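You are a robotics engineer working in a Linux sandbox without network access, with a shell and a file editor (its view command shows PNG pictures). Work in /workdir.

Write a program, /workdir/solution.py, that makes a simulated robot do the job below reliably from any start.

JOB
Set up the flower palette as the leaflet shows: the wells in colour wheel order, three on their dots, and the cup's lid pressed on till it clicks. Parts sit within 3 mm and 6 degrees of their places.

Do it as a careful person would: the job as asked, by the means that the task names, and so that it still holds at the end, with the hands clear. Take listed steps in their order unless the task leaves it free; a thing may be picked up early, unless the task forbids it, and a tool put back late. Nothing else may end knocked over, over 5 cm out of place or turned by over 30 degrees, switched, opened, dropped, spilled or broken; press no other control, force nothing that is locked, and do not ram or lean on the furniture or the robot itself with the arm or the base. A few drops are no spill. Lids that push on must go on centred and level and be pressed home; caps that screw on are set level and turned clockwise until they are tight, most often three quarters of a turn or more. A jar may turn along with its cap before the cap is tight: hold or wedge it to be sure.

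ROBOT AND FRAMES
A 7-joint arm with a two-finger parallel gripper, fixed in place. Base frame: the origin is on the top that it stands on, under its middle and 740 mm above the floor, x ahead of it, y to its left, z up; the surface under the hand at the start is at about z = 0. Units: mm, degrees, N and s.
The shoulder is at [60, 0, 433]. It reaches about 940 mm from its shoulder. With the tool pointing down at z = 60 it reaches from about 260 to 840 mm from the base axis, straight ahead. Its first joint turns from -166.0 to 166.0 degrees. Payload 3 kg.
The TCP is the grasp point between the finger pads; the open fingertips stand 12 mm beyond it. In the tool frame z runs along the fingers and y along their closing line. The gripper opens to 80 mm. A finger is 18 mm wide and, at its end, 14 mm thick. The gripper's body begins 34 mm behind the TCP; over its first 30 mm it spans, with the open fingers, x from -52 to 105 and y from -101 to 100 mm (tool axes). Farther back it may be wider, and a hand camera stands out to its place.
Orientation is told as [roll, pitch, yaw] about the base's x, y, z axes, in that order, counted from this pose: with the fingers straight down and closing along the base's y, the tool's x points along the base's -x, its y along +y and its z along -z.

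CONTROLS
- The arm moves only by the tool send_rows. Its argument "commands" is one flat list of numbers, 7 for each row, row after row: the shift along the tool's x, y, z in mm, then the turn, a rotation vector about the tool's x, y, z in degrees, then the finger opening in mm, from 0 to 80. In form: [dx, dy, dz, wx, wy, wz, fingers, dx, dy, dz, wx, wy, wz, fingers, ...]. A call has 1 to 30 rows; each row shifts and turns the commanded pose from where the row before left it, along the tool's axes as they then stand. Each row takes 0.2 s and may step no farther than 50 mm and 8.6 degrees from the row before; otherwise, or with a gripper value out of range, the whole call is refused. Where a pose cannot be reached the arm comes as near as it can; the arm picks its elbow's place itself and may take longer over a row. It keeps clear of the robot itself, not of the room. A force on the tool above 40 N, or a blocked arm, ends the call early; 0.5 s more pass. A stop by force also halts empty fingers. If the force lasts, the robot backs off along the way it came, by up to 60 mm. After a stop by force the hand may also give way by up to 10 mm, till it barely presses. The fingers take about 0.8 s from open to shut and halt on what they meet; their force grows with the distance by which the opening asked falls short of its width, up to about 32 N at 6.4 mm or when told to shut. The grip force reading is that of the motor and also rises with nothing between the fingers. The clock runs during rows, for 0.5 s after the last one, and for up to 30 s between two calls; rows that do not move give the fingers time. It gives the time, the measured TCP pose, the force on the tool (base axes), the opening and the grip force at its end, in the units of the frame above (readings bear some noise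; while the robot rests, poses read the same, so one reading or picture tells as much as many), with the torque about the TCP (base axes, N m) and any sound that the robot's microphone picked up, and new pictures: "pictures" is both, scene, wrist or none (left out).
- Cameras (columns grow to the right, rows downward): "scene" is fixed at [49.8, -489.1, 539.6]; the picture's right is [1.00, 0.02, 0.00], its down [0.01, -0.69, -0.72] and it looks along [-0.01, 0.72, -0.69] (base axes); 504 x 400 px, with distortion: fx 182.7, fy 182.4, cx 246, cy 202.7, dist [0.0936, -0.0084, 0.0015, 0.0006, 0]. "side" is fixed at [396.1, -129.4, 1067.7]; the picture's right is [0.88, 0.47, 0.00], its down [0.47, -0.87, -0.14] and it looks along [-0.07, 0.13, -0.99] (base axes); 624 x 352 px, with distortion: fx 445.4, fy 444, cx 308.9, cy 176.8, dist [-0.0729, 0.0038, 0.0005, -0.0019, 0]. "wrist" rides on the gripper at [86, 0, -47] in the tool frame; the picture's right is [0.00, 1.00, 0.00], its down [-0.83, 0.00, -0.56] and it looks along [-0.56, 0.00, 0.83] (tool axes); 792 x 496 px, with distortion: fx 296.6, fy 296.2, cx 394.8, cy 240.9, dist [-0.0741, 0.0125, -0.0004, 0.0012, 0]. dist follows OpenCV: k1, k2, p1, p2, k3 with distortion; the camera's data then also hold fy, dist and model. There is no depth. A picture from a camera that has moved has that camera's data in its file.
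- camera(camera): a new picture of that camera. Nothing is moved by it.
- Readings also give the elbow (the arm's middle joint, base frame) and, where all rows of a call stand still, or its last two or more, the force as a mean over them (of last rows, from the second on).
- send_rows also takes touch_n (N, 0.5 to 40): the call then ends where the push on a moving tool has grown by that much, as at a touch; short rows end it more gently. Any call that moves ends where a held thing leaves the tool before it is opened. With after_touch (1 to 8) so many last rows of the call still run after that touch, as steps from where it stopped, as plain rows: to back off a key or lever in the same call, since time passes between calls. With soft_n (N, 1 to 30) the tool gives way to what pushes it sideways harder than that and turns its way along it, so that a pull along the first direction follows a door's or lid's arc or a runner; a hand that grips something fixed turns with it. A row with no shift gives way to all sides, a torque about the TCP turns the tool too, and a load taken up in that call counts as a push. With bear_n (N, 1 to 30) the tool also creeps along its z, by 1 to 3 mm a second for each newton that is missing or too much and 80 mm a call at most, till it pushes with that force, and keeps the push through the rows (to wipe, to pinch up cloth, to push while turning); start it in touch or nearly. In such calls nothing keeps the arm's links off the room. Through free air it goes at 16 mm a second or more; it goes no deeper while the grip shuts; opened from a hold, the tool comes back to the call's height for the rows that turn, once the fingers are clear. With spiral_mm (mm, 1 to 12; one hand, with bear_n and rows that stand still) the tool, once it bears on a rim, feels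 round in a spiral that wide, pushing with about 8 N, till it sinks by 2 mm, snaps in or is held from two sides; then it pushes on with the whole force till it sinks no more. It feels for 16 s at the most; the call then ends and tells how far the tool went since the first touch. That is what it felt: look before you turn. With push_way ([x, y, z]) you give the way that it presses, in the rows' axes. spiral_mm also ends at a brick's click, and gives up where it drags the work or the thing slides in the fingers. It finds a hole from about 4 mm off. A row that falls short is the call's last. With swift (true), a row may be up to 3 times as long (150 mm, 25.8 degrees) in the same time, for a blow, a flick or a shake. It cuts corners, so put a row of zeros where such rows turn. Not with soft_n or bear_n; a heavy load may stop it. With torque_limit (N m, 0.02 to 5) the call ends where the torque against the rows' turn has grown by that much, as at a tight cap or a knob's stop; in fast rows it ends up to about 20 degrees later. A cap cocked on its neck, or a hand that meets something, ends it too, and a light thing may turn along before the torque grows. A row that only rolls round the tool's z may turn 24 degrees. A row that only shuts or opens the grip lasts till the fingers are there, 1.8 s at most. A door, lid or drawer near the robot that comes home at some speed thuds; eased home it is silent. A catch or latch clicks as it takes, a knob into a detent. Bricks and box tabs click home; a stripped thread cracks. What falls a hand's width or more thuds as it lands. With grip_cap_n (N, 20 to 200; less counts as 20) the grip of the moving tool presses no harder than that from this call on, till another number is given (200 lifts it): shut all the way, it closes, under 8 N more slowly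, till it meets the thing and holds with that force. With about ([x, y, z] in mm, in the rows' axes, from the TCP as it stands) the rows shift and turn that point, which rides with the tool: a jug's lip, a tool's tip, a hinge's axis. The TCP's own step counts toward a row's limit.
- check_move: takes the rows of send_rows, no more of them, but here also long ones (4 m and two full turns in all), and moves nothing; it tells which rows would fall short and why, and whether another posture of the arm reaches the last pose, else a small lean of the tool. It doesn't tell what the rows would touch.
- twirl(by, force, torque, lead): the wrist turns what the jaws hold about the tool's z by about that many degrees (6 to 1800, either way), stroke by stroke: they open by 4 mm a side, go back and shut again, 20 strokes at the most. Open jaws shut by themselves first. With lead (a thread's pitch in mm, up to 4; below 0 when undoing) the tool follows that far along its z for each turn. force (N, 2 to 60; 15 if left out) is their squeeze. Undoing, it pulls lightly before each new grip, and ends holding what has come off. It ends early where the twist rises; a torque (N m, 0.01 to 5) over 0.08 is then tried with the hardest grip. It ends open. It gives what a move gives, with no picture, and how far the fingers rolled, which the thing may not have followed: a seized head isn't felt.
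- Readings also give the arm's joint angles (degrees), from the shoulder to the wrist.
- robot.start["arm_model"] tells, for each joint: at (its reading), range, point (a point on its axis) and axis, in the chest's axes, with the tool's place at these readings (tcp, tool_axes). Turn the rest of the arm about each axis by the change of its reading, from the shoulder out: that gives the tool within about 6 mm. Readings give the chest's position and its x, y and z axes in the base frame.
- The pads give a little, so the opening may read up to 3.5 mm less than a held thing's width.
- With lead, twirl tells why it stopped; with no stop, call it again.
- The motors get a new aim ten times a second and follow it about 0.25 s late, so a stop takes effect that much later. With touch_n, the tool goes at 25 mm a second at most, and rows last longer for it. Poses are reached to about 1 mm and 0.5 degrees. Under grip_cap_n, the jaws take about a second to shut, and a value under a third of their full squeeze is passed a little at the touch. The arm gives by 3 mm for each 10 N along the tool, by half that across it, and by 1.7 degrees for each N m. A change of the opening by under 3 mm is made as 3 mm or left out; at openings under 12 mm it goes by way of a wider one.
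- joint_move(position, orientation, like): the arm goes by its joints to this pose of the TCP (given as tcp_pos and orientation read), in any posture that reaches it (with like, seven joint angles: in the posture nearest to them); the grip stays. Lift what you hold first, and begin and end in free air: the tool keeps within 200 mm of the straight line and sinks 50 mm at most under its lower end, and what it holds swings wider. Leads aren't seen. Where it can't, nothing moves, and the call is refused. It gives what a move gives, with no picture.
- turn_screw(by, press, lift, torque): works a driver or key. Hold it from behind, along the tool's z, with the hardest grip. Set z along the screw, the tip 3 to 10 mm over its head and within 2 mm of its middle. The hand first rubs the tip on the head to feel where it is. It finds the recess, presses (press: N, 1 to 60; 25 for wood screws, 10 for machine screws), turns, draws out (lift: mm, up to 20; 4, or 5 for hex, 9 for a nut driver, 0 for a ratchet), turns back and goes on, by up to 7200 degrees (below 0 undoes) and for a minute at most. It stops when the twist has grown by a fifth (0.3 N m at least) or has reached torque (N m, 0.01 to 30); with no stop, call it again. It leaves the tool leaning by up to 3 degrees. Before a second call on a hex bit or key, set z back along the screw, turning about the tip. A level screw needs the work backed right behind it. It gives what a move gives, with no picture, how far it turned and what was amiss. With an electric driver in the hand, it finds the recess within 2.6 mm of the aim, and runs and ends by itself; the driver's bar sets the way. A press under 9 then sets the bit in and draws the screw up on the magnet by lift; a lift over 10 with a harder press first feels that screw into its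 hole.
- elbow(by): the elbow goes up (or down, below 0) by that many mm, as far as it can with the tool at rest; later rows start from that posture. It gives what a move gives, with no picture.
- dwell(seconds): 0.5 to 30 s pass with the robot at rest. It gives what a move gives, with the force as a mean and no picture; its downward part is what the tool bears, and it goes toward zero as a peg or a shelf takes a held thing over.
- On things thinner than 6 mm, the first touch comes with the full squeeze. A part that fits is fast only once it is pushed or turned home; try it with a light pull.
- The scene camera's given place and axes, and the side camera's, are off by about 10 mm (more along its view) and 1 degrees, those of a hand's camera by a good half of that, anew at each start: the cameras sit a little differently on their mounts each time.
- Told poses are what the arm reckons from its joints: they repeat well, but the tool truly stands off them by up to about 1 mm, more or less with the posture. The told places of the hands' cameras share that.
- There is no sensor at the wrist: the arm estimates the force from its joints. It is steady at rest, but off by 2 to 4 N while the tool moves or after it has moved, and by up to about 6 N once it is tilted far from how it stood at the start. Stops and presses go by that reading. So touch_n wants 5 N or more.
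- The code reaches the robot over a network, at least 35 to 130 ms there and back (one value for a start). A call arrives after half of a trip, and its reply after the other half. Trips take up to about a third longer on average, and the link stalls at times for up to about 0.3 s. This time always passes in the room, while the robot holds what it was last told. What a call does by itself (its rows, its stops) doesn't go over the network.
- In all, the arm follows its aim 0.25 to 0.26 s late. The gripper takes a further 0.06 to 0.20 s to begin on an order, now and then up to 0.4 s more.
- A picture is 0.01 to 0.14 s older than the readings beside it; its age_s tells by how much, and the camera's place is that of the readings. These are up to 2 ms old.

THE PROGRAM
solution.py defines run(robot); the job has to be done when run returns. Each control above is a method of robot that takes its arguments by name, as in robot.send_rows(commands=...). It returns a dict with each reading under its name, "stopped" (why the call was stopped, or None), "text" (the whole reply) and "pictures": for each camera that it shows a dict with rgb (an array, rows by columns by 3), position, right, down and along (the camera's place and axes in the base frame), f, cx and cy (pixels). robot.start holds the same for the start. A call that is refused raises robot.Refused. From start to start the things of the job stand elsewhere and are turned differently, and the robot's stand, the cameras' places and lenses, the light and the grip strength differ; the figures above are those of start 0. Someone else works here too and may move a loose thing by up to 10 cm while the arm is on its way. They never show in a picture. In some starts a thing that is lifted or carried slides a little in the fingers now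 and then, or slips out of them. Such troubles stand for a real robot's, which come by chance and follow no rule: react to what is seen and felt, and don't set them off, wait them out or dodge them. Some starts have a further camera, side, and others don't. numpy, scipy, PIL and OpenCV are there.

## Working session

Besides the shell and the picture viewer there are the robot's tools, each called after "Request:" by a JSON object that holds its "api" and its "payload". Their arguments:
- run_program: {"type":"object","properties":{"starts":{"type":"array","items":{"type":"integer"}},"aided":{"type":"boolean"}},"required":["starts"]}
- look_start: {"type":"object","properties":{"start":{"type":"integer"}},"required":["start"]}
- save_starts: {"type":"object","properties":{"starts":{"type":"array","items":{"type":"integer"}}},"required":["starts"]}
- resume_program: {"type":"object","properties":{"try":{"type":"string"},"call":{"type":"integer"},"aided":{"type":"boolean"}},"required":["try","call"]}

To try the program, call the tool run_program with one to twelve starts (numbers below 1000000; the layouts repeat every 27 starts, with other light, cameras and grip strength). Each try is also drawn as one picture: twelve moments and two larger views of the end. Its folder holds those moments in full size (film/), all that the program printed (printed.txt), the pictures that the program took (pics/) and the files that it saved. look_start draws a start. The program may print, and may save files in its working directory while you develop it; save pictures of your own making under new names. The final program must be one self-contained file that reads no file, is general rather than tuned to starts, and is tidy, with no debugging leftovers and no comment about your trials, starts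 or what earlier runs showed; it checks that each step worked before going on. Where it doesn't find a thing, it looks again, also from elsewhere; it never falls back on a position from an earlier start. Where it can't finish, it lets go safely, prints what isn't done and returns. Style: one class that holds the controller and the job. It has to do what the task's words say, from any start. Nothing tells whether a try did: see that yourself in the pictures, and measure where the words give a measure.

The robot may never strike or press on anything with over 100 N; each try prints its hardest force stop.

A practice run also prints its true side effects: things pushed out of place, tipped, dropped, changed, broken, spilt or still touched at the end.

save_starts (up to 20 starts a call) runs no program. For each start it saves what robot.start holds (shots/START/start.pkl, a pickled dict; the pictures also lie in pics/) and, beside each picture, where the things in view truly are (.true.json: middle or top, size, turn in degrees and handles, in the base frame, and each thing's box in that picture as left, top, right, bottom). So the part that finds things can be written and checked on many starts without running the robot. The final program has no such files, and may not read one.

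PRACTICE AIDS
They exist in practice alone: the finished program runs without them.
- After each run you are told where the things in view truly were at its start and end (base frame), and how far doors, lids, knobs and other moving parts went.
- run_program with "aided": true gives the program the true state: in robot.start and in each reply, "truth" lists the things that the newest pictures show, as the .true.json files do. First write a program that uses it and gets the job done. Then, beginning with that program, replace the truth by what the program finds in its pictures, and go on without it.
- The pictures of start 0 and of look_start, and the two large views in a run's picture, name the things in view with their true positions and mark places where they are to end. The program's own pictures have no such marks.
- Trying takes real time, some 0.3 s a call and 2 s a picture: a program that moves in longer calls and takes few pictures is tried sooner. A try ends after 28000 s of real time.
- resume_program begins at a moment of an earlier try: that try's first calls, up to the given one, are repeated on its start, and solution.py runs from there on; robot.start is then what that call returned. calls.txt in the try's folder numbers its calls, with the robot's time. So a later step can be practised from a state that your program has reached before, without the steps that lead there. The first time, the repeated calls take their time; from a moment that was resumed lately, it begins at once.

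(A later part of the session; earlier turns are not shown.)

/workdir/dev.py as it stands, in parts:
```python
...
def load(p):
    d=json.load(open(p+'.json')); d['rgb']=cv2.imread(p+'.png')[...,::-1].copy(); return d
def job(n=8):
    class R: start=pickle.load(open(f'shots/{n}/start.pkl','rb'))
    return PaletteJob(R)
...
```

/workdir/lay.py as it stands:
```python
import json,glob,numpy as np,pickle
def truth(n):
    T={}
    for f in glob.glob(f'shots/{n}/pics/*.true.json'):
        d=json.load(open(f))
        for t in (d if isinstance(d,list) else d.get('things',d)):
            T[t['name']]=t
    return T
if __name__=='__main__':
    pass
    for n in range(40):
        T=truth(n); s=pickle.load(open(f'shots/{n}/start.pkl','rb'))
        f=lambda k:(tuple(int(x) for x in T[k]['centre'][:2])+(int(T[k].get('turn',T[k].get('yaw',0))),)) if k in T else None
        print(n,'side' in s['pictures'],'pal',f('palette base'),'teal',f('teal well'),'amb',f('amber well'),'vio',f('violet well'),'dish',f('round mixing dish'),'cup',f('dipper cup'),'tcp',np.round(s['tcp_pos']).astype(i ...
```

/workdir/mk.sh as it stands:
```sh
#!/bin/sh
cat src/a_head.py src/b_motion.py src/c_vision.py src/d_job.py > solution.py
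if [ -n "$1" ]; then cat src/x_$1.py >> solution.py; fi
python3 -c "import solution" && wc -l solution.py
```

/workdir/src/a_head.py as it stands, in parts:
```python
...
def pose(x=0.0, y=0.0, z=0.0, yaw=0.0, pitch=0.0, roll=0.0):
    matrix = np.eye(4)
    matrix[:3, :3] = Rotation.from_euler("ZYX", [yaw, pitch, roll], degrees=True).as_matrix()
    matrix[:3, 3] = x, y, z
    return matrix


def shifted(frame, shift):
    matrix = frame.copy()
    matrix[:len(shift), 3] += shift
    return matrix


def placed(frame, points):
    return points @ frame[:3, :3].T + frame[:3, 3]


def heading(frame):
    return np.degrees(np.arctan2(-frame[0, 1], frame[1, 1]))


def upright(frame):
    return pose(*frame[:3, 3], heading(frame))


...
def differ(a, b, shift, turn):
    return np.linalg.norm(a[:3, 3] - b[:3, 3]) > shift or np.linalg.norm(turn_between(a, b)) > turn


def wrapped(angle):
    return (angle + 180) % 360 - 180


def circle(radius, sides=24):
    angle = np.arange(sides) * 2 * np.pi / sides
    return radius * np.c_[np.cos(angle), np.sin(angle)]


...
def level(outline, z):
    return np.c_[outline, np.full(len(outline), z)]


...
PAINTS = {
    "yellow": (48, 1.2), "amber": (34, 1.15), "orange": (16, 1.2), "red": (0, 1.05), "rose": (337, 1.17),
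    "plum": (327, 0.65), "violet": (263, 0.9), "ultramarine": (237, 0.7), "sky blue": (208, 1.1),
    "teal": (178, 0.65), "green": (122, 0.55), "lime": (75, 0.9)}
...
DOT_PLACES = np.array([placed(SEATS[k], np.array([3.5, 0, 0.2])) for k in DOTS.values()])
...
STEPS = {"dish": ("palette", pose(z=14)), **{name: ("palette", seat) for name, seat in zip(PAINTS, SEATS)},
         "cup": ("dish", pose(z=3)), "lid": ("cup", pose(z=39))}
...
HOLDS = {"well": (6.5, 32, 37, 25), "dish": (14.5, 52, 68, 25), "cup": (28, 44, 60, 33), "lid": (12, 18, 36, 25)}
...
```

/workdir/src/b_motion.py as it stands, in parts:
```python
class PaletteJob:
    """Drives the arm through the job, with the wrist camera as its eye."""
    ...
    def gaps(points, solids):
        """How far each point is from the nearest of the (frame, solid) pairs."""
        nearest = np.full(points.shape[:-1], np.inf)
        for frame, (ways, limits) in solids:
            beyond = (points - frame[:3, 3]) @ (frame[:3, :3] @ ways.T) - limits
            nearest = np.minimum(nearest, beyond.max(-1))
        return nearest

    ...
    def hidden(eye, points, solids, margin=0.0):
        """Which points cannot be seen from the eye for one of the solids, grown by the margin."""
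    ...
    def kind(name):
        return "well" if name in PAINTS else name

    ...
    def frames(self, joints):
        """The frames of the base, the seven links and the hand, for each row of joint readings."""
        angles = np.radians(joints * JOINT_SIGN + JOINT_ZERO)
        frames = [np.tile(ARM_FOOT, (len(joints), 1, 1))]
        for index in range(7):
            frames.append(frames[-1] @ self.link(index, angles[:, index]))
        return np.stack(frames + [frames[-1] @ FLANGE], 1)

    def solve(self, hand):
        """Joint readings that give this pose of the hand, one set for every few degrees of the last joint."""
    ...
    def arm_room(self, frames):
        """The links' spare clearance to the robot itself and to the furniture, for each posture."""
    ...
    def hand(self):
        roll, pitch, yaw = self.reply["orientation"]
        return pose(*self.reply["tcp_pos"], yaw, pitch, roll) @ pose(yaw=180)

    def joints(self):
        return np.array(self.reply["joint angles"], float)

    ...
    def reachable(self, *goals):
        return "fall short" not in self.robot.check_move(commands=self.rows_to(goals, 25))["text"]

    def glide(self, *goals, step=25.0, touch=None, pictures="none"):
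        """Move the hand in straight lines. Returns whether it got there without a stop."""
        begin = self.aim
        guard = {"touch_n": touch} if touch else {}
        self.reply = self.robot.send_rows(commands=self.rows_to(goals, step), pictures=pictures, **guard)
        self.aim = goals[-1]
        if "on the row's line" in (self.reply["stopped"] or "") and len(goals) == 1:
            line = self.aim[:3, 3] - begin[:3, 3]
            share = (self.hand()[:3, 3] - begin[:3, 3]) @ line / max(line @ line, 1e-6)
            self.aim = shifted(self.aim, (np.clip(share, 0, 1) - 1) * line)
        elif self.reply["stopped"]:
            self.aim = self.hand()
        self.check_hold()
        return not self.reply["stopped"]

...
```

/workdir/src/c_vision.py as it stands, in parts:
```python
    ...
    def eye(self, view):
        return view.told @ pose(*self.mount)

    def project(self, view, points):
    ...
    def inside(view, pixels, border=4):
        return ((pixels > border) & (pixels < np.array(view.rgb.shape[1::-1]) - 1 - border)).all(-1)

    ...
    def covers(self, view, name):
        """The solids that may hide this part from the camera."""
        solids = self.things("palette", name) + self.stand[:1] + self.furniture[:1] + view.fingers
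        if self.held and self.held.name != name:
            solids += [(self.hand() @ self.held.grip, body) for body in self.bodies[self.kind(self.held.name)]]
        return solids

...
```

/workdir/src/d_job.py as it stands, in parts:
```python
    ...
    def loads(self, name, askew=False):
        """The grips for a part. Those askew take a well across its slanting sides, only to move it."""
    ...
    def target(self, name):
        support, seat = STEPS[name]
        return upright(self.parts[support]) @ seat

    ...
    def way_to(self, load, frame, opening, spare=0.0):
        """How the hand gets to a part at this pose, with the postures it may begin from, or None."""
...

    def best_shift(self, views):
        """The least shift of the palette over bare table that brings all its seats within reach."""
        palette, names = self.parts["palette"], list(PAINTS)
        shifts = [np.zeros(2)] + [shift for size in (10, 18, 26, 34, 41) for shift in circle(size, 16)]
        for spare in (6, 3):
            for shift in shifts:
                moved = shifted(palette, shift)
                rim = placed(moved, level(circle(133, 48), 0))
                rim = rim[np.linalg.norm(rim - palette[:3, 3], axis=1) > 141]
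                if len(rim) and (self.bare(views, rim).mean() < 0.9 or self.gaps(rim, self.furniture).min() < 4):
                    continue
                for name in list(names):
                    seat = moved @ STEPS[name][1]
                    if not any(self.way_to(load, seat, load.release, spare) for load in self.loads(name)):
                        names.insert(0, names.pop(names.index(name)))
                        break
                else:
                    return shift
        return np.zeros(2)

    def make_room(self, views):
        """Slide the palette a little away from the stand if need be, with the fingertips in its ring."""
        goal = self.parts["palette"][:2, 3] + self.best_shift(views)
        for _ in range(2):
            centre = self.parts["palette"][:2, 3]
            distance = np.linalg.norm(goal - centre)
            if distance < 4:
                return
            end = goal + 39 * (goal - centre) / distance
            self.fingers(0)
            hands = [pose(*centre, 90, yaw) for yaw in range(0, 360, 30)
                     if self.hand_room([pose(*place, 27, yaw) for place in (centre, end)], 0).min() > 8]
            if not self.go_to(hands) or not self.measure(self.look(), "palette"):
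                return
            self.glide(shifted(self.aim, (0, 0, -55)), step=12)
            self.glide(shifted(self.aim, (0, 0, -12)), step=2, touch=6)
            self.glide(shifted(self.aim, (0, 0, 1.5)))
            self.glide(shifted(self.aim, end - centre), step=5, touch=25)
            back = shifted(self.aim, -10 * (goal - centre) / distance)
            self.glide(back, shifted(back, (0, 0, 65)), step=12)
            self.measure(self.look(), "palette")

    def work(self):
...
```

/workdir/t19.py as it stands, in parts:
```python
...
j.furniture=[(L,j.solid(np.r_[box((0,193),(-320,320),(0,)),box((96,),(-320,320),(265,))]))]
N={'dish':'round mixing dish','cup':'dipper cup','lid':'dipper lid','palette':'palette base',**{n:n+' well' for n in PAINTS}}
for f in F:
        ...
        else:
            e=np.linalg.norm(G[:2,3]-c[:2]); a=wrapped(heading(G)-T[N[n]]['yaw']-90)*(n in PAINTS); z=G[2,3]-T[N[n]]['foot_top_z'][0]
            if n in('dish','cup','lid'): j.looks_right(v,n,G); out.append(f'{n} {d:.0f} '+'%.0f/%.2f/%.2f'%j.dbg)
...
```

```bash
cd /workdir; cat > mock.py <<'E'
import os; os.environ['OMP_NUM_THREADS']=os.environ['OPENBLAS_NUM_THREADS']='1'
exec(open('dev.py').read())
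from lay import truth
N={'dish':'round mixing dish','cup':'dipper cup','lid':'dipper lid','palette':'palette base',**{n:n+' well' for n in PAINTS}}
class Rob:
    class Refused(Exception): pass
    def __init__(s,n):
        s.start=pickle.load(open(f'shots/{n}/start.pkl','rb')); T=truth(n)
        s.T={k:pose(*T[v]['centre'][:2],T[v]['foot_top_z'][0],T[v]['yaw']+90) for k,v in N.items()}; s.P0=s.T['palette'].copy()
        s.q=np.array(s.start['joint angles'],float); s.w=80; s.held=None; s.t=0; s.calls=0; s.pics=0; s.notes=[]
    def rep(s,stopped=None):
        s.calls+=1
        if s.held: s.T[s.held]=s.H@s.G
        return dict(tcp_pos=s.H[:3,3].copy(),orientation=Rotation.from_matrix((s.H@pose(yaw=180))[:3,:3]).as_euler('xyz',degrees=True),grip_width=s.w,stopped=stopped,text='',t=s.t,**{'joint angles':s.q})
    def follow(s,c):
        H,q=s.H.copy(),s.q
        for r in np.reshape(c,(-1,7)):
            if np.abs(r[:6]).max()<1e-9: continue
            D=np.eye(4); D[:3,3]=r[:3]*(1,-1,-1); D[:3,:3]=Rotation.from_rotvec(r[3:6]*(1,-1,-1),degrees=True).as_matrix(); H=H@D
            if np.abs(r[:3]).max()<5: continue
            J=s.j.solve(H)
            if len(J): J=J[s.j.arm_room(s.j.frames(J))>-3]
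            if not len(J) or np.abs(J-q).max(1).min()>25: return H,None
            q=J[np.abs(J-q).max(1).argmin()]
        return H,q
    def check_move(s,commands): s.calls+=1; return dict(text='ok' if s.follow(commands)[1] is not None else 'fall short')
    def send_rows(s,commands,pictures=None,touch_n=None,**k):
        assert 0<len(commands)<=210,len(commands)
        H0=s.H; s.H,q=s.follow(commands); s.t+=.2*len(commands)/7+.5; stop=None
        if q is None: s.notes.append('unreach')
        else: s.q=q
        w=commands[-1]
        if w==0 and s.w>0 and not s.held:
            n=min(s.T,key=lambda n:np.linalg.norm(s.T[n][:3,3]+(0,0,s.j.kind(n) in HOLDS and HOLDS[s.j.kind(n)][0]+12 or 500)-s.H[:3,3]))
            if np.linalg.norm(s.T[n][:2,3]-s.H[:2,3])<20 and s.H[2,3]<60: s.held=n; s.G=np.linalg.inv(s.H)@s.T[n]; s.w=HOLDS[s.j.kind(n)][1]
            else: s.w=0
        elif w>0:
            if s.held:
                s.T[s.held]=upright(s.T[s.held]); s.held=None
            s.w=w
        if s.held and touch_n:
            tg=s.j.target(s.held); c=(s.H@s.G)[:3,3]; z=tg[2,3] if np.linalg.norm(c[:2]-tg[:2,3])<5 else 4
            if c[2]<z: s.H=shifted(s.H,(0,0,z-c[2])); stop="on the row's line"
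        if s.w==0 and touch_n==25:
            d=s.H[:2,3]-s.T['palette'][:2,3]; s.T['palette']=shifted(s.T['palette'],d*(1-39/np.linalg.norm(d))); s.notes.append('shift%.0f'%np.linalg.norm(s.T['palette'][:2,3]-s.P0[:2,3]))
        return s.rep(stop)
    def joint_move(s,position,orientation,like):
        s.t+=.8+np.abs(s.q-like).max()/43; s.q=np.array(like); s.H=s.j.frames(s.q[None])[0,-1]; return s.rep()
class M(PaletteJob):
    def view(s,p): return None
    def look(s):
        s.robot.pics+=1; s.robot.t+=.7; v=PaletteJob.view(s,dict(s.robot.start['pictures']['wrist'],rgb=np.zeros((496,792,3),np.uint8)))
        c=np.eye(4); c[:3,:3]=np.array([[0,1,0],[-.8290,0,-.5592],[-.5592,0,.8290]]).T; c[:3,3]=86,0,-47; v.told=s.hand()@np.diag([1,-1,-1,1.])@c; return v
    def sees(s,v,p,name,far=450):
        e=s.eye(v); return s.inside(v,s.project(v,p),12)&(placed(np.linalg.inv(e),p)[:,2]>0)&~s.hidden(e[:3,3],p,s.covers(v,name),3)&(np.linalg.norm(p-e[:3,3],axis=1)<far)
    def dots(s,v): return (s.robot.T['palette'],None) if s.sees(v,placed(s.robot.T['palette'],DOT_PLACES),'palette',700).all() else None
    def calibrate(s,x): s.robot.notes.append('cal%d'%len(x)); s.parts['palette']=s.robot.T['palette']
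    def colours(s,*a): return np.ones((3,3))
    def leaflet_foot(s,v): return s.robot.P0@pose(FOOT)
    def bare(s,v,p): L=placed(np.linalg.inv(s.robot.P0),p); return (np.abs(L[:,1])<162)
    def spot(s,v,name):
        T=s.robot.T[name]
        if name=='palette': return T if s.sees(v,placed(T,level(circle(100),19)),name).sum()>3 else None
        return T if s.sees(v,T[None,:3,3]+(0,0,20),name)[0] else None
    def match(s,v,name,guess,spread):
        T=s.robot.T[name]
        if name not in PAINTS and name!='palette': T=T@pose(yaw=heading(np.linalg.inv(T)@guess))
        return T,.7
    def plan_step(s,name):
        p=super().plan_step(name); H=np.linalg.inv(p.load.grip)
        if len(p.targets)>1 and name in PAINTS or differ(p.targets[0],s.target(name),1,180): s.robot.notes.append(f'{name}:via({heading(H):.0f},{np.degrees(np.arcsin(H[2,0])):.0f})')
        return p
FOOT=160
if __name__=='__main__':
  for n in map(int,sys.argv[1:]):
    r=Rob(n); j=M(r); r.j=j; r.H=j.hand(); t=time.time(); print('==',n,flush=True)
    j.work(); print('  t',int(r.t),'calls',r.calls,'pics',r.pics,'cpu',int(time.time()-t),r.notes,flush=True)
E
python3 mock.py 8 2>&1 | tail -30
```

```text
== 8
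not done: []
  t 506 calls 341 pics 110 cpu 13 ['cal5', 'shift10', 'green:via(155,30)']
```

```bash
cd /workdir; (python3 mock.py $(seq 0 2 26) > m_a.txt 2>&1 &  python3 mock.py $(seq 1 2 25) > m_b.txt 2>&1; wait); cat m_a.txt m_b.txt | uniq -c | sed 's/^ *1 //' | cut -c1-220
```

```text
== 0
not done: []
  t 421 calls 287 pics 97 cpu 9 ['cal5']
== 2
not done: []
  t 397 calls 269 pics 96 cpu 8 ['cal5']
== 4
     10 plum: the hand has no way to take it to its place
not done: ['plum']
  t 469 calls 318 pics 99 cpu 15 ['cal5', 'shift18', 'unreach', 'amber:via(180,30)']
== 6
not done: []
  t 450 calls 312 pics 109 cpu 11 ['cal5', 'amber:via(155,30)', 'violet:via(-70,0)']
== 8
not done: []
  t 506 calls 341 pics 110 cpu 13 ['cal5', 'shift10', 'green:via(155,30)']
== 10
not done: []
  t 476 calls 330 pics 111 cpu 10 ['cal5', 'shift10', 'amber:via(180,30)', 'violet:via(135,30)']
== 12
not done: []
  t 443 calls 307 pics 104 cpu 9 ['cal5', 'teal:via(135,30)']
== 14
not done: []
  t 441 calls 300 pics 97 cpu 10 ['cal5']
== 16
not done: []
  t 447 calls 312 pics 108 cpu 10 ['cal5', 'amber:via(135,30)', 'teal:via(155,30)']
== 18
not done: []
  t 475 calls 325 pics 110 cpu 11 ['cal5', 'shift10', 'amber:via(110,30)', 'plum:via(180,-25)']
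== 20
not done: []
  t 466 calls 321 pics 109 cpu 10 ['cal5', 'amber:via(180,30)', 'violet:via(-45,-25)']
== 22
not done: []
  t 438 calls 305 pics 97 cpu 9 ['cal5']
== 24
not done: []
  t 413 calls 282 pics 99 cpu 8 ['cal5', 'shift10']
== 26
not done: []
  t 434 calls 297 pics 100 cpu 8 ['cal5', 'shift18']
== 1
not done: []
  t 474 calls 319 pics 103 cpu 9 ['cal5', 'amber:via(-0,0)']
== 3
not done: []
  t 422 calls 290 pics 97 cpu 9 ['cal5']
== 5
not done: []
  t 445 calls 306 pics 103 cpu 10 ['cal5', 'amber:via(180,30)']
== 7
not done: []
  t 440 calls 295 pics 97 cpu 10 ['cal5']
== 9
not done: []
  t 399 calls 275 pics 97 cpu 8 ['cal5']
== 11
     10 violet: the hand has no way to take it to its place
not done: ['violet']
  t 387 calls 267 pics 91 cpu 13 ['cal5']
== 13
not done: []
  t 459 calls 318 pics 109 cpu 9 ['cal5', 'amber:via(180,30)', 'violet:via(-25,-25)']
== 15
not done: []
  t 426 calls 290 pics 99 cpu 8 ['cal5', 'shift10']
== 17
     10 violet: the hand has no way to take it to its place
not done: ['violet']
  t 444 calls 305 pics 99 cpu 16 ['cal5', 'shift18', 'red:via(180,0)']
== 19
     10 rose: the hand has no way to take it to its place
     10 plum: the hand has no way to take it to its place
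     10 violet: the hand has no way to take it to its place
     10 ultramarine: the hand has no way to take it to its place
     10 sky blue: the hand has no way to take it to its place
not done: ['rose', 'plum', 'violet', 'ultramarine', 'sky blue']
  t 267 calls 184 pics 68 cpu 35 ['cal5']
== 21
not done: []
  t 500 calls 338 pics 109 cpu 10 ['cal5', 'amber:via(-0,-25)', 'violet:via(-0,-25)']
== 23
not done: []
  t 418 calls 285 pics 97 cpu 8 ['cal5']
== 25
not done: []
  t 465 calls 316 pics 104 cpu 9 ['cal5', 'amber:via(-0,-25)']
```

```bash
cd /workdir; python3 - <<'E'
s=open('src/d_job.py').read()
a=s.index('    def best_shift'); b=s.index('    def make_room')
s=s[:a]+'''    def in_reach(self, palette, name, spare):
        """Whether a well could be put on the palette at this pose, after those that come before it."""
        before = list(STEPS)[:list(STEPS).index(name)]
        parts, self.parts = self.parts, {"palette": palette, **{other: palette @ STEPS[other][1] for other in before}}
        found = any(self.way_to(load, self.target(name), load.release, spare) for load in self.loads(name))
        self.parts = parts
        return found

    def best_shift(self, views):
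        """The least shift of the palette over bare table that brings all its seats within reach."""
        palette, names = self.parts["palette"], list(PAINTS)
        shifts = [np.zeros(2)] + [shift for size in (10, 18, 26, 34, 41) for shift in circle(size, 24)]
        for spare in (7, 3):
            for shift in shifts:
                moved = shifted(palette, shift)
                rim = placed(moved, level(circle(133, 48), 0))
                rim = rim[np.linalg.norm(rim - palette[:3, 3], axis=1) > 141]
                if len(rim) and (self.bare(views, rim).mean() < 0.9 or self.gaps(rim, self.furniture).min() < 4):
                    continue
                worst = next((name for name in names if not self.in_reach(moved, name, spare)), None)
                if worst is None:
                    return shift
                names.insert(0, names.pop(names.index(worst)))
        return np.zeros(2)

'''+s[b:]
open('src/d_job.py','w').write(s)
E
cat > src/x_log.py <<'E'


# ---- dev logging ----
import time, traceback
LOG = open("log.txt", "w")
NAMES = {'dish': 'round mixing dish', 'cup': 'dipper cup', 'lid': 'dipper lid', 'palette': 'palette base', **{n: n + ' well' for n in PAINTS}}
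def fm(v, d=1): return '[' + ' '.join('%.*f' % (d, x) for x in np.ravel(v)) + ']'
def six(T): return fm(np.r_[T[:3, 3], Rotation.from_matrix(T[:3, :3]).as_euler('ZYX', degrees=True)])
class Spy:
    def __init__(s, r): s.r = r; s.start = r.start; s.Refused = r.Refused; s.n = 0; s.truth = {}; s.note(r.start)
    def note(s, o): s.truth.update({t['name']: t for t in o.get('truth') or []})
    def __getattr__(s, k):
        def call(**a):
            s.n += 1
            try: o = getattr(s.r, k)(**a)
            except s.Refused as e:
                print(s.n, k, 'REFUSED', e, file=LOG, flush=True); raise
            s.note(o)
            if k == 'check_move':
                if 'fall short' in o['text']: print(s.n, 'check', o['text'][:300].replace('\n', ' '), file=LOG)
                return o
            extra = [l for l in o['text'].split('\n') if l.startswith(('heard', 'felt', 'spiral', 'it '))]
            if 'spiral_mm' in a: extra = [l for l in o['text'].split('\n') if ': [' not in l][3:]
            opt = {x: y for x, y in a.items() if x not in ('commands', 'position', 'orientation', 'like') and y != 'none'}
            print(' ', s.n, k[0], 't%.1f' % o['t'], fm(o['tcp_pos']), 'F', fm(o['wrist_force'], 0), 'w%.1f' % o['grip_width'], 'q', fm(o['joint angles'], 0), opt or '', (o['stopped'] or '')[:70], extra or '', file=LOG, flush=True)
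            return o
        return call
class Dev(PaletteJob):
    def log(s, *a): print(*a, file=LOG, flush=True)
    def match(s, view, name, guess, spread):
        frame, q = super().match(view, name, guess, spread)
        if spread[3] != 6:
            t = s.robot.truth.get(NAMES[name]); e = ''
            if t: e = 'err ' + fm(np.r_[frame[:2, 3] - t['centre'][:2], frame[2, 3] - t['foot_top_z'][0], wrapped(heading(frame) - t['yaw'] - 90) * (name in PAINTS or name == 'palette')])
            s.log('    match', name, 'q%.2f' % q, 'd', six(np.linalg.inv(guess) @ frame), e)
        return frame, q
    def spot(s, view, name):
        f = super().spot(view, name)
        if f is not None: s.log('    spot', name, six(f))
        return f
    def calibrate(s, x):
        super().calibrate(x); s.log('CAL', len(x), fm(s.mount, 2), six(s.parts['palette']))
    def furnish(s, f): super().furnish(f); s.log('FOOT', six(np.linalg.inv(s.parts['palette']) @ f), fm(s.white, 2))
    def best_shift(s, v): x = super().best_shift(v); s.log('SHIFT', fm(x)); return x
    def plan_step(s, name):
        t = time.process_time(); p = super().plan_step(name); s.log('PLAN', name, six(np.linalg.inv(p.load.grip)), 'cost %.0f' % p.cost, 'via' if differ(p.targets[0], s.target(name), 1, 180) else '', '%.1fs' % (time.process_time() - t)); return p
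    def measure_grip(s, v): super().measure_grip(v); s.log('    grip', six(np.linalg.inv(s.held.grip)))
    def insert(s, goal, *a):
        s.log('    goal', fm(goal[:3, 3]))
        try: super().insert(goal, *a)
        finally: s.log('INSERT', s.held and s.held.name, six(np.linalg.inv(upright(goal)) @ shifted(upright(goal), s.hand()[:3, 3] - goal[:3, 3])))
    def is_home(s, v, name):
        r = super().is_home(v, name); s.log('HOME', name, r, six(np.linalg.inv(s.target(name)) @ s.parts[name]) if name in s.parts else None); return r
_print = print
def print(*a, **k):
    if not k: _print('!!', *a, file=LOG, flush=True)
    _print(*a, **k)
def run(robot):
    j = Dev(Spy(robot))
    try: j.work()
    except Exception: print(traceback.format_exc()[-900:])
    print('t', j.reply['t'], 'calls', j.robot.n)
E
./mk.sh log; python3 mock.py 4 11 17 19 2>&1 | uniq -c
```

```text
1171 solution.py
      1 == 4
      1 not done: []
      1   t 492 calls 339 pics 105 cpu 11 ['cal5', 'shift26', 'unreach', 'amber:via(180,30)']
      1 == 11
      1 not done: []
      1   t 428 calls 291 pics 99 cpu 8 ['cal5', 'shift10']
      1 == 17
      1 not done: []
      1   t 447 calls 301 pics 99 cpu 9 ['cal5', 'shift34']
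      1 == 19
     10 rose: the hand has no way to take it to its place
     10 plum: the hand has no way to take it to its place
     10 violet: the hand has no way to take it to its place
     10 ultramarine: the hand has no way to take it to its place
     10 sky blue: the hand has no way to take it to its place
      1 not done: ['rose', 'plum', 'violet', 'ultramarine', 'sky blue']
      1   t 267 calls 184 pics 68 cpu 36 ['cal5']
```

Request:
{"api": "run_program", "payload": {"starts": [8], "aided": true}}

```text
start 8: the program ran to its end; ended at 419 s after 332 calls; force stops 0; side effects: fp teal is still touched; picture: runs/012_start8/film.png
truly, at the start (base frame, mm): palette base middle [295.0, 25.0, 10.0], turned -93.0 degrees; yellow well middle [300.0, 312.0, 14.0], turned -104.0 degrees; amber well middle [191.0, -286.0, 14.0], turned -104.0 degrees; orange well middle [214.0, 254.0, 14.0], turned 175.0 degrees; red well middle [383.0, 235.0, 14.0], turned -93.0 degrees; rose well middle [302.0, 386.0, 14.0], turned -81.0 degrees; plum well middle [388.0, 383.0, 14.0], turned -94.0 degrees; violet well middle [173.0, -357.0, 14.0], turned -94.0 degrees; ultramarine well middle [216.0, 389.0, 14.0], turned -95.0 degrees; sky blue well middle [297.0, 238.0, 14.0], turned -83.0 degrees; teal well middle [210.0, -214.0, 14.0], turned -108.0 degrees; green well middle [94.0, 238.0, 10.0], turned 27.0 degrees; lime well middle [386.0, 309.0, 14.0], turned -97.0 degrees; round mixing dish middle [331.0, -268.0, 17.0], turned 76.0 degrees; dipper cup middle [263.0, -372.0, 27.0], turned 76.0 degrees; dipper lid middle [344.0, -393.0, 17.0], turned 76.0 degrees
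truly, at the end (base frame, mm): palette base middle [301.0, 24.0, 10.0], turned -93.0 degrees; yellow well middle [395.0, 19.0, 24.0], turned -93.0 degrees; amber well middle [380.0, -27.0, 24.0], turned -123.0 degrees; orange well middle [343.0, -60.0, 24.0], turned -154.0 degrees; red well middle [296.0, -70.0, 24.0], turned 177.0 degrees; rose well middle [250.0, -55.0, 24.0], turned 147.0 degrees; plum well middle [218.0, -18.0, 24.0], turned 117.0 degrees; violet well middle [225.0, 76.0, 27.0], turned 58.0 degrees; ultramarine well middle [216.0, 389.0, 14.0], turned -95.0 degrees; sky blue well middle [297.0, 238.0, 14.0], turned -83.0 degrees; teal well middle [209.0, -214.0, 67.0], turned -109.0 degrees; green well middle [94.0, 238.0, 10.0], turned 27.0 degrees; lime well middle [386.0, 309.0, 14.0], turned -97.0 degrees; round mixing dish middle [302.0, 24.0, 27.0], turned 132.0 degrees; dipper cup middle [263.0, -372.0, 27.0], turned 76.0 degrees; dipper lid middle [344.0, -393.0, 17.0], turned 76.0 degrees
n't get there
violet: the arm can't get there
violet: the arm can't get there
violet: the arm can't get there
violet: the arm can't get there
ultramarine: the hand has no way to take it to its place
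ultramarine: the hand has no way to take it to its place
ultramarine: the hand has no way to take it to its place
ultramarine: the hand has no way to take it to its place
ultramarine: the hand has no way to take it to its place
ultramarine: the hand has no way to take it to its place
ultramarine: the hand has no way to take it to its place
ultramarine: the hand has no way to take it to its place
ultramarine: the hand has no way to take it to its place
sky blue: the hand has no way to take it to its place
sky blue: the hand has no way to take it to its place
sky blue: the hand has no way to take it to its place
sky blue: the hand has no way to take it to its place
sky blue: the hand has no way to take it to its place
sky blue: the hand has no way to take it to its place
sky blue: the hand has no way to take it to its place
sky blue: the hand has no way to take it to its place
sky blue: the hand has no way to take it to its place
sky blue: the hand has no way to take it to its place
teal: the arm can't get there
teal: the arm can't get there
teal: the arm can't get there
teal: the arm can't get there
teal: the arm can't get there
teal: the arm can't get there
teal: the arm can't get there
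teal: the arm can't get there
teal: the arm can't get there
teal: the arm can't get there
green: the arm can't get there
green: the arm can't get there
green: the arm can't get there
green: the arm can't get there
green: the arm can't get there
green: the arm can't get there
green: the arm can't get there
green: the arm can't get there
green: the arm can't get there
green: the arm can't get there
lime: the arm can't get there
lime: the arm can't get there
lime: the arm can't get there
lime: the arm can't get there
lime: the arm can't get there
lime: the arm can't get there
lime: the arm can't get there
lime: the arm can't get there
lime: the arm can't get there
lime: the arm can't get there
cup: the arm can't get there
cup: the arm can't get there
cup: the arm can't get there
cup: the arm can't get there
cup: the arm can't get there
cup: the arm can't get there
cup: the arm can't get there
cup: the arm can't get there
cup: the arm can't get there
cup: the arm can't get there
not done: ['violet', 'ultramarine', 'sky blue', 'teal', 'green', 'lime', 'cup', 'lid']
t 418.8 calls 332
```

```bash
cd /workdir; L=runs/012_start8/log.txt; wc $L; grep -v "^  [0-9]\|^    " $L | uniq -c | head -60 | cut -c1-170; sed -n '/^PLAN yellow/,/^HOME yellow/p' $L | cut -c1-190
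```

```text
  546  8479 40009 runs/012_start8/log.txt
      1 FOOT [145.0 0.0 0.0 0.0 0.0 0.0] [1.00 1.00 1.00]
      1 CAL 5 [-6.43 -0.78 -2.50 0.98 -0.26 -0.48] [295.9 25.1 -0.0 -3.7 0.0 0.0]
      1 FOOT [170.0 -0.0 0.0 3.4 0.0 0.0] [1.08 0.99 0.93]
      1 SHIFT [10.0 0.0]
      1 PLAN dish [-2.4 0.0 28.9 0.0 -20.0 0.0] cost 153  0.6s
      1 INSERT dish [-0.1 0.5 0.8 -0.0 0.0 0.0]
      1 HOME dish True [0.5 0.1 1.1 180.0 0.0 -0.0]
      1 PLAN yellow [8.5 -0.0 18.5 180.0 0.0 0.0] cost 105  0.2s
      1 INSERT yellow [0.0 -0.1 0.8 0.0 0.0 0.0]
      1 HOME yellow True [0.4 0.2 0.2 0.5 -0.0 0.0]
      1 PLAN amber [8.5 -0.0 18.5 180.0 0.0 0.0] cost 146  0.2s
      1 !! amber: it stands differently than it seemed
      1 PLAN amber [8.5 -0.0 18.5 180.0 0.0 0.0] cost 121  0.3s
      1 INSERT amber [0.6 0.1 1.3 0.0 0.0 0.0]
      1 HOME amber True [0.2 0.0 0.2 0.1 -0.0 0.0]
      1 PLAN orange [8.5 0.0 18.5 0.0 0.0 0.0] cost 151  0.2s
      1 INSERT orange [-2.9 0.5 -0.7 0.0 0.0 0.0]
      1 HOME orange True [-0.5 0.1 0.0 -0.6 -0.0 0.0]
      1 PLAN red [10.0 -0.0 20.1 180.0 -12.0 0.0] cost 212  0.2s
      1 INSERT red [-0.4 0.4 0.8 0.0 0.0 0.0]
      1 HOME red True [0.4 -0.2 0.5 0.1 -0.0 -0.0]
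      1 PLAN rose [5.7 0.0 21.1 0.0 -24.0 0.0] cost 379  0.2s
      1 INSERT rose [0.3 0.4 0.4 0.0 0.0 0.0]
      1 HOME rose True [0.6 0.4 1.1 -0.2 0.0 -0.0]
      1 PLAN plum [6.6 0.0 20.5 180.0 16.0 0.0] cost 326  0.2s
      1 INSERT plum [-2.9 -0.3 0.9 0.0 0.0 0.0]
      1 HOME plum True [1.0 0.4 1.1 0.6 -0.0 -0.0]
      1 PLAN violet [4.5 0.0 21.5 0.0 -35.0 0.0] cost 411  0.2s
      1 235 joint_move REFUSED it found no way there; nothing moved
      1 237 joint_move REFUSED it found no way there; nothing moved
      1 239 joint_move REFUSED it found no way there; nothing moved
      1 241 joint_move REFUSED it found no way there; nothing moved
      1 !! violet: the arm can't get there
      1 243 joint_move REFUSED it found no way there; nothing moved
      1 244 joint_move REFUSED it found no way there; nothing moved
      1 248 joint_move REFUSED it found no way there; nothing moved
      1 252 joint_move REFUSED it found no way there; nothing moved
      1 !! violet: the arm can't get there
      1 254 joint_move REFUSED it found no way there; nothing moved
      1 256 joint_move REFUSED it found no way there; nothing moved
      1 259 joint_move REFUSED it found no way there; nothing moved
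      1 261 joint_move REFUSED it found no way there; nothing moved
      1 !! violet: the arm can't get there
      1 264 joint_move REFUSED it found no way there; nothing moved
      1 267 joint_move REFUSED it found no way there; nothing moved
      1 270 joint_move REFUSED it found no way there; nothing moved
      1 271 joint_move REFUSED it found no way there; nothing moved
      1 !! violet: the arm can't get there
      1 273 joint_move REFUSED it found no way there; nothing moved
      1 274 joint_move REFUSED it found no way there; nothing moved
      1 275 joint_move REFUSED it found no way there; nothing moved
      1 276 joint_move REFUSED it found no way there; nothing moved
      1 !! violet: the arm can't get there
      1 277 joint_move REFUSED it found no way there; nothing moved
      1 278 joint_move REFUSED it found no way there; nothing moved
      1 279 joint_move REFUSED it found no way there; nothing moved
      1 281 joint_move REFUSED it found no way there; nothing moved
      1 !! violet: the arm can't get there
      1 282 joint_move REFUSED it found no way there; nothing moved
      1 283 joint_move REFUSED it found no way there; nothing moved
PLAN yellow [8.5 -0.0 18.5 180.0 0.0 0.0] cost 105  0.2s
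  61 s t97.8 [304.8 25.5 94.9] F [1 -1 -0] w48.5 q [9 18 -1 165 13 18 -2]   
  62 j t100.2 [310.1 303.5 83.8] F [0 -0 0] w48.5 q [52 28 0 152 6 0 61]   
  64 s t101.0 [310.2 303.2 83.7] F [0 -1 0] w48.5 q [52 28 0 152 6 0 61] {'pictures': 'wrist'}  
    match yellow q0.00 d [-3.5 4.9 -0.0 3.4 -0.0 0.0] err [0.4 -1.0 8.1 1.6]
    spot yellow [299.5 313.2 4.1 -14.7 0.0 0.0]
  65 s t102.5 [307.7 311.6 47.4] F [0 -0 -0] w48.5 q [52 36 1 148 6 -3 61]   
  66 s t103.3 [307.7 311.5 47.7] F [0 -0 -0] w48.5 q [52 35 1 148 6 -3 61] {'pictures': 'wrist'}  
    match yellow q0.60 d [0.1 -0.5 0.2 0.1 -0.0 0.0] err [-0.5 0.7 0.3 -0.6]
  67 s t104.3 [307.7 311.5 47.7] F [0 -0 -0] w48.5 q [52 35 1 148 6 -3 61]   
  68 s t106.2 [307.4 310.8 22.8] F [0 -1 -0] w48.5 q [52 40 1 146 6 -6 61] {'touch_n': 7}  
  69 s t107.7 [307.4 310.7 22.9] F [0 -1 -0] w31.5 q [52 40 1 146 6 -6 61]   
  70 s t108.5 [307.4 310.7 22.9] F [0 -1 -0] w31.5 q [52 40 1 146 6 -6 61] {'pictures': 'wrist'}  
    match yellow q0.56 d [0.5 -0.3 0.2 -0.5 -1.3 0.4] err [-0.5 0.5 0.7 -1.2]
    grip [8.4 0.5 18.1 -179.5 -1.4 0.4]
  71 s t110.3 [307.1 310.8 75.8] F [-1 -1 -1] w31.5 q [53 30 0 150 7 -0 61]   
  72 j t111.8 [389.8 169.9 80.1] F [-1 -0 -1] w31.5 q [26 28 1 155 5 -2 32]   
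  73 j t113.4 [405.1 18.4 84.7] F [-0 -2 -1] w31.5 q [4 25 -0 159 4 -3 4]   
  75 s t114.2 [405.2 18.7 84.7] F [-0 -2 -1] w31.5 q [4 25 -0 159 4 -3 4] {'pictures': 'wrist'}  
    match yellow q0.54 d [0.1 -0.2 -0.3 0.5 -0.0 0.1] err [0.8 0.5 1.4 -0.5]
    grip [8.3 0.7 18.3 -179.9 -1.4 0.5]
    match palette q0.48 d [-0.3 1.4 0.1 -0.2 0.0 0.0] err [0.8 1.3 -0.3 -0.9]
  76 s t115.5 [404.5 19.6 57.2] F [-1 -1 -1] w31.5 q [4 32 0 156 4 -7 4]   
  77 s t116.3 [404.5 19.7 57.4] F [-1 -1 -1] w31.5 q [4 32 0 156 4 -7 4] {'pictures': 'wrist'}  
    match yellow q0.53 d [-0.3 -0.0 -0.0 -0.4 0.2 0.4] err [0.8 0.6 1.0 -1.4]
    grip [8.5 0.9 18.4 -179.5 -1.1 0.9]
    match palette q0.00 d [-0.3 -0.1 0.0 0.0 0.0 0.0] err [0.4 1.2 -0.3 -0.9]
    goal [405.1 20.2 32.1]
  78 s t117.8 [404.7 20.2 57.2] F [-1 -1 -1] w31.5 q [5 32 0 157 4 -7 4]   
  79 s t119.2 [405.2 20.2 42.5] F [-1 0 -1] w31.5 q [4 35 0 155 4 -9 4] {'touch_n': 7}  
  80 s t121.2 [405.1 20.3 32.9] F [0 -1 -0] w31.5 q [4 37 0 154 4 -10 4] {'touch_n': 6} stopped in row 7: the force on the tool changed by as much as was aske 
INSERT yellow [0.0 -0.1 0.8 0.0 0.0 0.0]
  81 s t122.4 [405.0 20.2 32.9] F [-0 -1 -0] w37.4 q [5 37 -0 154 4 -10 4]   
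  82 s t124.1 [405.0 20.7 85.4] F [-1 -1 -1] w37.4 q [6 25 -1 159 4 -3 4]   
  83 s t124.9 [405.3 20.8 85.3] F [-1 -1 -1] w37.4 q [6 25 -1 159 4 -3 4] {'pictures': 'wrist'}  
    match palette q0.47 d [-0.2 0.2 -0.0 0.0 0.0 0.0] err [0.6 1.6 -0.3 -0.9]
    match yellow q0.74 d [0.2 0.4 -0.6 0.6 -0.0 0.0] err [0.8 0.4 -0.1 -0.3]
HOME yellow True [0.4 0.2 0.2 0.5 -0.0 0.0]
```

```bash
cd /workdir; L=runs/012_start8/log.txt; sed -n '/^PLAN violet/,$p' $L | cut -c1-170 | awk 'NR<42'; echo ...; sed -n '/^PLAN ultram/,$p' $L | head -3;  grep -n "^INSERT violet" -B32 -A28 $L | cut -c1-170 | grep -v "!! ultra\|!! sky"; echo; grep -B7 "^INSERT orange\|^INSERT plum" $L | cut -c1-420
```

```text
PLAN violet [4.5 0.0 21.5 0.0 -35.0 0.0] cost 411  0.2s
  220 s t306.9 [213.5 -19.6 86.7] F [0 -2 1] w48.5 q [14 30 8 163 117 -6 60]   
  221 j t308.7 [259.7 -111.3 83.4] F [-1 -1 -0] w48.5 q [-2 26 -9 157 132 7 21]   
  222 j t310.8 [251.3 -235.3 80.0] F [-1 -0 -2] w48.5 q [-49 25 2 152 122 16 6]   
  223 j t312.5 [172.9 -360.9 76.1] F [-2 0 -2] w48.5 q [-80 29 1 145 98 34 10]   
  225 s t313.3 [172.9 -360.9 76.0] F [-2 0 -2] w48.5 q [-80 29 1 145 98 34 10] {'pictures': 'wrist'}  
    match violet q0.72 d [5.0 4.3 1.9 0.3 -0.0 0.0] err [1.3 0.5 -0.4 -0.9]
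  226 s t314.5 [178.9 -357.0 49.4] F [-3 -2 -0] w48.5 q [-79 34 1 142 102 34 6]   
  227 s t315.3 [178.7 -357.1 49.7] F [-3 -2 -0] w48.5 q [-79 34 1 142 102 34 6] {'pictures': 'wrist'}  
    match violet q0.69 d [0.1 -0.1 0.7 0.2 -0.0 0.0] err [1.4 0.4 0.4 -0.8]
  228 s t316.3 [178.8 -357.3 51.0] F [-3 -1 -1] w48.5 q [-79 34 1 142 102 34 6]   
  229 s t318.2 [179.1 -356.8 26.3] F [-3 -1 -0] w48.5 q [-79 39 0 140 104 34 3] {'touch_n': 7}  
  230 s t319.9 [179.0 -356.8 26.3] F [-3 -1 -0] w31.5 q [-79 39 0 140 104 34 3]   
  231 s t320.7 [179.0 -356.8 26.3] F [-3 -1 -0] w31.5 q [-79 39 0 140 104 34 3] {'pictures': 'wrist'}  
    match violet q0.63 d [-0.1 0.8 -0.1 -0.1 0.4 -0.2] err [1.5 0.4 0.7 0.0]
    grip [4.4 -0.9 21.6 -0.1 -35.4 0.3]
  232 s t322.5 [179.1 -357.1 79.7] F [-2 -1 -2] w31.5 q [-78 28 0 146 98 34 10]   
  233 j t324.0 [277.5 -206.4 82.1] F [-3 -2 -1] w31.5 q [-55 25 2 153 69 35 4]   
  234 j t325.5 [276.6 -60.6 85.2] F [-1 -4 1] w31.5 q [-26 23 3 160 43 32 -2]   
235 joint_move REFUSED it found no way there; nothing moved
  236 j t326.9 [246.7 -5.3 86.1] F [-0 -2 1] w31.5 q [-24 22 13 166 20 27 3]   
237 joint_move REFUSED it found no way there; nothing moved
  238 j t328.4 [227.4 16.7 87.1] F [0 -2 0] w31.5 q [-0 21 2 167 25 28 -5]   
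239 joint_move REFUSED it found no way there; nothing moved
  240 j t329.8 [216.8 25.5 87.2] F [1 -3 1] w31.5 q [-18 22 15 169 0 25 10]   
241 joint_move REFUSED it found no way there; nothing moved
!! violet: the arm can't get there
  242 j t331.4 [213.1 28.3 87.9] F [1 -1 0] w31.5 q [8 21 -0 169 23 26 -7]   
243 joint_move REFUSED it found no way there; nothing moved
244 joint_move REFUSED it found no way there; nothing moved
  245 j t332.9 [250.5 36.6 87.3] F [0 -1 1] w31.5 q [30 23 -16 162 33 34 -13]   
  246 j t334.5 [249.0 38.2 87.9] F [1 -1 1] w31.5 q [60 31 -39 160 52 44 -27]   
  247 j t335.9 [246.9 40.1 87.6] F [1 -0 1] w31.5 q [83 45 -53 158 68 60 -37]   
248 joint_move REFUSED it found no way there; nothing moved
  249 j t337.9 [236.9 38.3 87.7] F [1 -2 0] w31.5 q [44 25 -25 163 42 36 -20]   
  250 j t340.0 [226.7 36.5 87.9] F [1 -1 -1] w31.5 q [-3 21 9 168 7 27 4]   
  251 j t341.5 [216.9 34.5 87.6] F [0 -1 0] w31.5 q [-31 25 25 168 -23 28 24]   
252 joint_move REFUSED it found no way there; nothing moved
!! violet: the arm can't get there
  253 j t343.1 [212.4 33.9 87.8] F [1 -2 1] w31.5 q [-51 31 36 166 -44 34 38]   
254 joint_move REFUSED it found no way there; nothing moved
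...
432-  294 j t372.3 [221.7 35.8 121.8] F [1 -1 1] w31.5 q [65 18 -45 168 40 41 -19]   
433-295 joint_move REFUSED it found no way there; nothing moved
434-  296 j t374.1 [218.8 35.7 115.4] F [0 -1 0] w31.5 q [40 15 -24 169 29 36 -11]   
435-  297 j t376.2 [216.0 34.9 108.2] F [1 -1 0] w31.5 q [-11 15 15 171 3 30 6]   
436-298 joint_move REFUSED it found no way there; nothing moved
437-!! violet: the arm can't get there
438-299 joint_move REFUSED it found no way there; nothing moved
439-300 joint_move REFUSED it found no way there; nothing moved
440-301 joint_move REFUSED it found no way there; nothing moved
441-  302 j t378.0 [211.9 33.6 97.8] F [1 -1 0] w31.5 q [17 18 -5 170 23 29 -8]   
442-303 joint_move REFUSED it found no way there; nothing moved
443-!! violet: the arm can't get there
444-  304 j t379.5 [210.4 33.0 95.4] F [2 -1 -0] w31.5 q [-4 19 10 170 6 26 4]   
445-305 joint_move REFUSED it found no way there; nothing moved
446-  306 j t381.1 [209.0 32.9 92.8] F [0 -2 1] w31.5 q [22 20 -8 170 28 28 -11]   
447-307 joint_move REFUSED it found no way there; nothing moved
448-  308 j t382.0 [208.8 32.7 92.9] F [0 -2 1] w31.5 q [22 20 -8 170 28 28 -11]   
449-309 joint_move REFUSED it found no way there; nothing moved
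450-310 joint_move REFUSED it found no way there; nothing moved
451-!! violet: the arm can't get there
452-  311 j t383.6 [222.8 80.1 87.7] F [-1 -1 1] w31.5 q [8 21 7 167 57 28 -8]   
453-  313 s t384.4 [223.0 80.1 87.8] F [-1 -1 1] w31.5 q [9 21 7 167 57 28 -8] {'pictures': 'wrist'}  
454-    match violet q0.48 d [-1.7 -0.5 -3.2 -1.4 -1.4 -0.2] err [0.9 -0.7 -2.0 -1.4]
455-    grip [6.7 -0.3 24.6 1.1 -34.1 0.6]
456-  314 s t385.6 [220.4 81.8 62.7] F [-1 -2 0] w31.5 q [8 28 10 164 62 24 -13]   
457-  315 s t386.3 [220.3 81.8 62.9] F [-1 -2 -0] w31.5 q [8 28 10 164 62 24 -13] {'pictures': 'wrist'}  
458-    match violet q0.61 d [0.8 0.3 3.0 1.3 0.9 0.0] err [0.8 -0.1 1.2 -0.8]
459-    grip [5.6 -0.8 21.8 -0.2 -34.9 0.5]
460-    goal [222.2 81.0 35.0]
461-  316 s t387.1 [222.0 80.7 62.4] F [0 -2 0] w31.5 q [7 28 9 164 61 25 -13]   
462-  317 s t388.6 [221.8 81.0 46.4] F [-1 -3 2] w31.5 q [6 33 10 161 64 23 -16] {'touch_n': 7}  
463-  318 s t390.1 [221.9 81.5 41.5] F [1 -6 13] w31.5 q [6 34 10 160 64 22 -17] {'touch_n': 6} stopped in row 4: the force on the tool changed by as much as was aske 
464:INSERT violet [0.5 -0.2 6.5 0.0 0.0 0.0]
465-  319 s t391.5 [221.9 81.4 41.6] F [-0 -4 1] w37.8 q [6 34 10 160 64 22 -17]   
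466-  320 s t393.1 [221.5 80.9 88.0] F [-0 -2 1] w37.4 q [8 21 8 167 57 28 -8]   
467-  321 s t393.9 [221.5 81.0 87.8] F [-0 -2 1] w37.4 q [8 21 8 167 57 28 -8] {'pictures': 'wrist'}  
468-    match palette q0.71 d [-3.1 -1.5 0.7 0.2 -0.0 -0.0] err [0.1 -0.6 -0.0 -0.8]
469-    match ultramarine q0.00 d [0.0 0.0 0.0 -0.0 0.0 0.0] err [3.3 3.3 0.4 -1.1]
470-HOME ultramarine False [179.1 -261.2 -9.6 -152.3 0.0 0.0]
490-PLAN teal [11.3 -0.0 21.1 180.0 -24.0 0.0] cost 201  0.2s
491-  322 s t406.6 [221.5 81.0 87.8] F [-0 -2 1] w47.5 q [8 21 8 167 57 28 -8]   
492-  323 j t409.3 [218.1 -219.3 76.3] F [0 -1 1] w47.5 q [-39 24 -11 159 -22 20 -8]   

    grip [9.5 -1.4 18.0 0.3 -0.8 0.3]
    match palette q0.48 d [0.8 0.0 0.2 -0.3 0.0 0.0] err [3.1 0.3 0.8 -1.1]
    goal [349.2 -68.4 32.8]
  129 s t178.0 [349.3 -68.8 57.5] F [-0 -1 -1] w31.5 q [-12 33 -1 164 0 -17 -129]   
  130 s t179.3 [349.1 -68.4 43.8] F [-0 -2 -1] w31.5 q [-12 36 -1 163 0 -19 -129] {'touch_n': 7}  
  131 s t181.2 [349.4 -67.9 36.5] F [0 -1 -0] w31.5 q [-12 38 -1 162 0 -20 -129] {'touch_n': 6} stopped in row 7: the force on the tool changed by as much as was aske 
  132 s t189.1 [348.3 -65.6 32.1] F [0 0 -1] w31.5 q [-11 39 -1 162 -0 -21 -128] {'bear_n': 6, 'spiral_mm': 3} stopped in row 3: it sank and bears again, or is held from two sides;  ['stopped in row 3: it sank and bears again, or is held from two sides; the commanded pose is now the measured one']
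INSERT orange [-2.9 0.5 -0.7 0.0 0.0 0.0]
--
    grip [7.6 0.0 20.7 179.9 15.2 -0.1]
    match palette q0.00 d [-0.5 0.3 -0.1 0.7 -0.0 -0.0] err [1.8 -0.0 -0.8 -0.3]
    goal [213.0 -19.9 33.9]
  213 s t289.5 [212.9 -19.8 59.4] F [1 -1 1] w31.5 q [25 36 -1 159 122 0 55]   
  214 s t290.8 [212.5 -19.7 44.9] F [0 -0 -0] w31.5 q [28 40 -4 157 125 3 54] {'touch_n': 7}  
  215 s t292.6 [212.7 -20.1 37.2] F [1 -2 -0] w31.5 q [30 42 -5 156 126 4 53] {'touch_n': 6} stopped in row 6: the force on the tool changed by as much as was aske 
  216 s t301.1 [210.5 -21.4 34.8] F [-1 -1 0] w31.5 q [31 42 -7 156 127 6 52] {'bear_n': 6, 'spiral_mm': 3} stopped in row 3: it sank and bears again, or is held from two sides;  ['stopped in row 3: it sank and bears again, or is held from two sides; the commanded pose is now the measured one']
INSERT plum [-2.9 -0.3 0.9 0.0 0.0 0.0]
```

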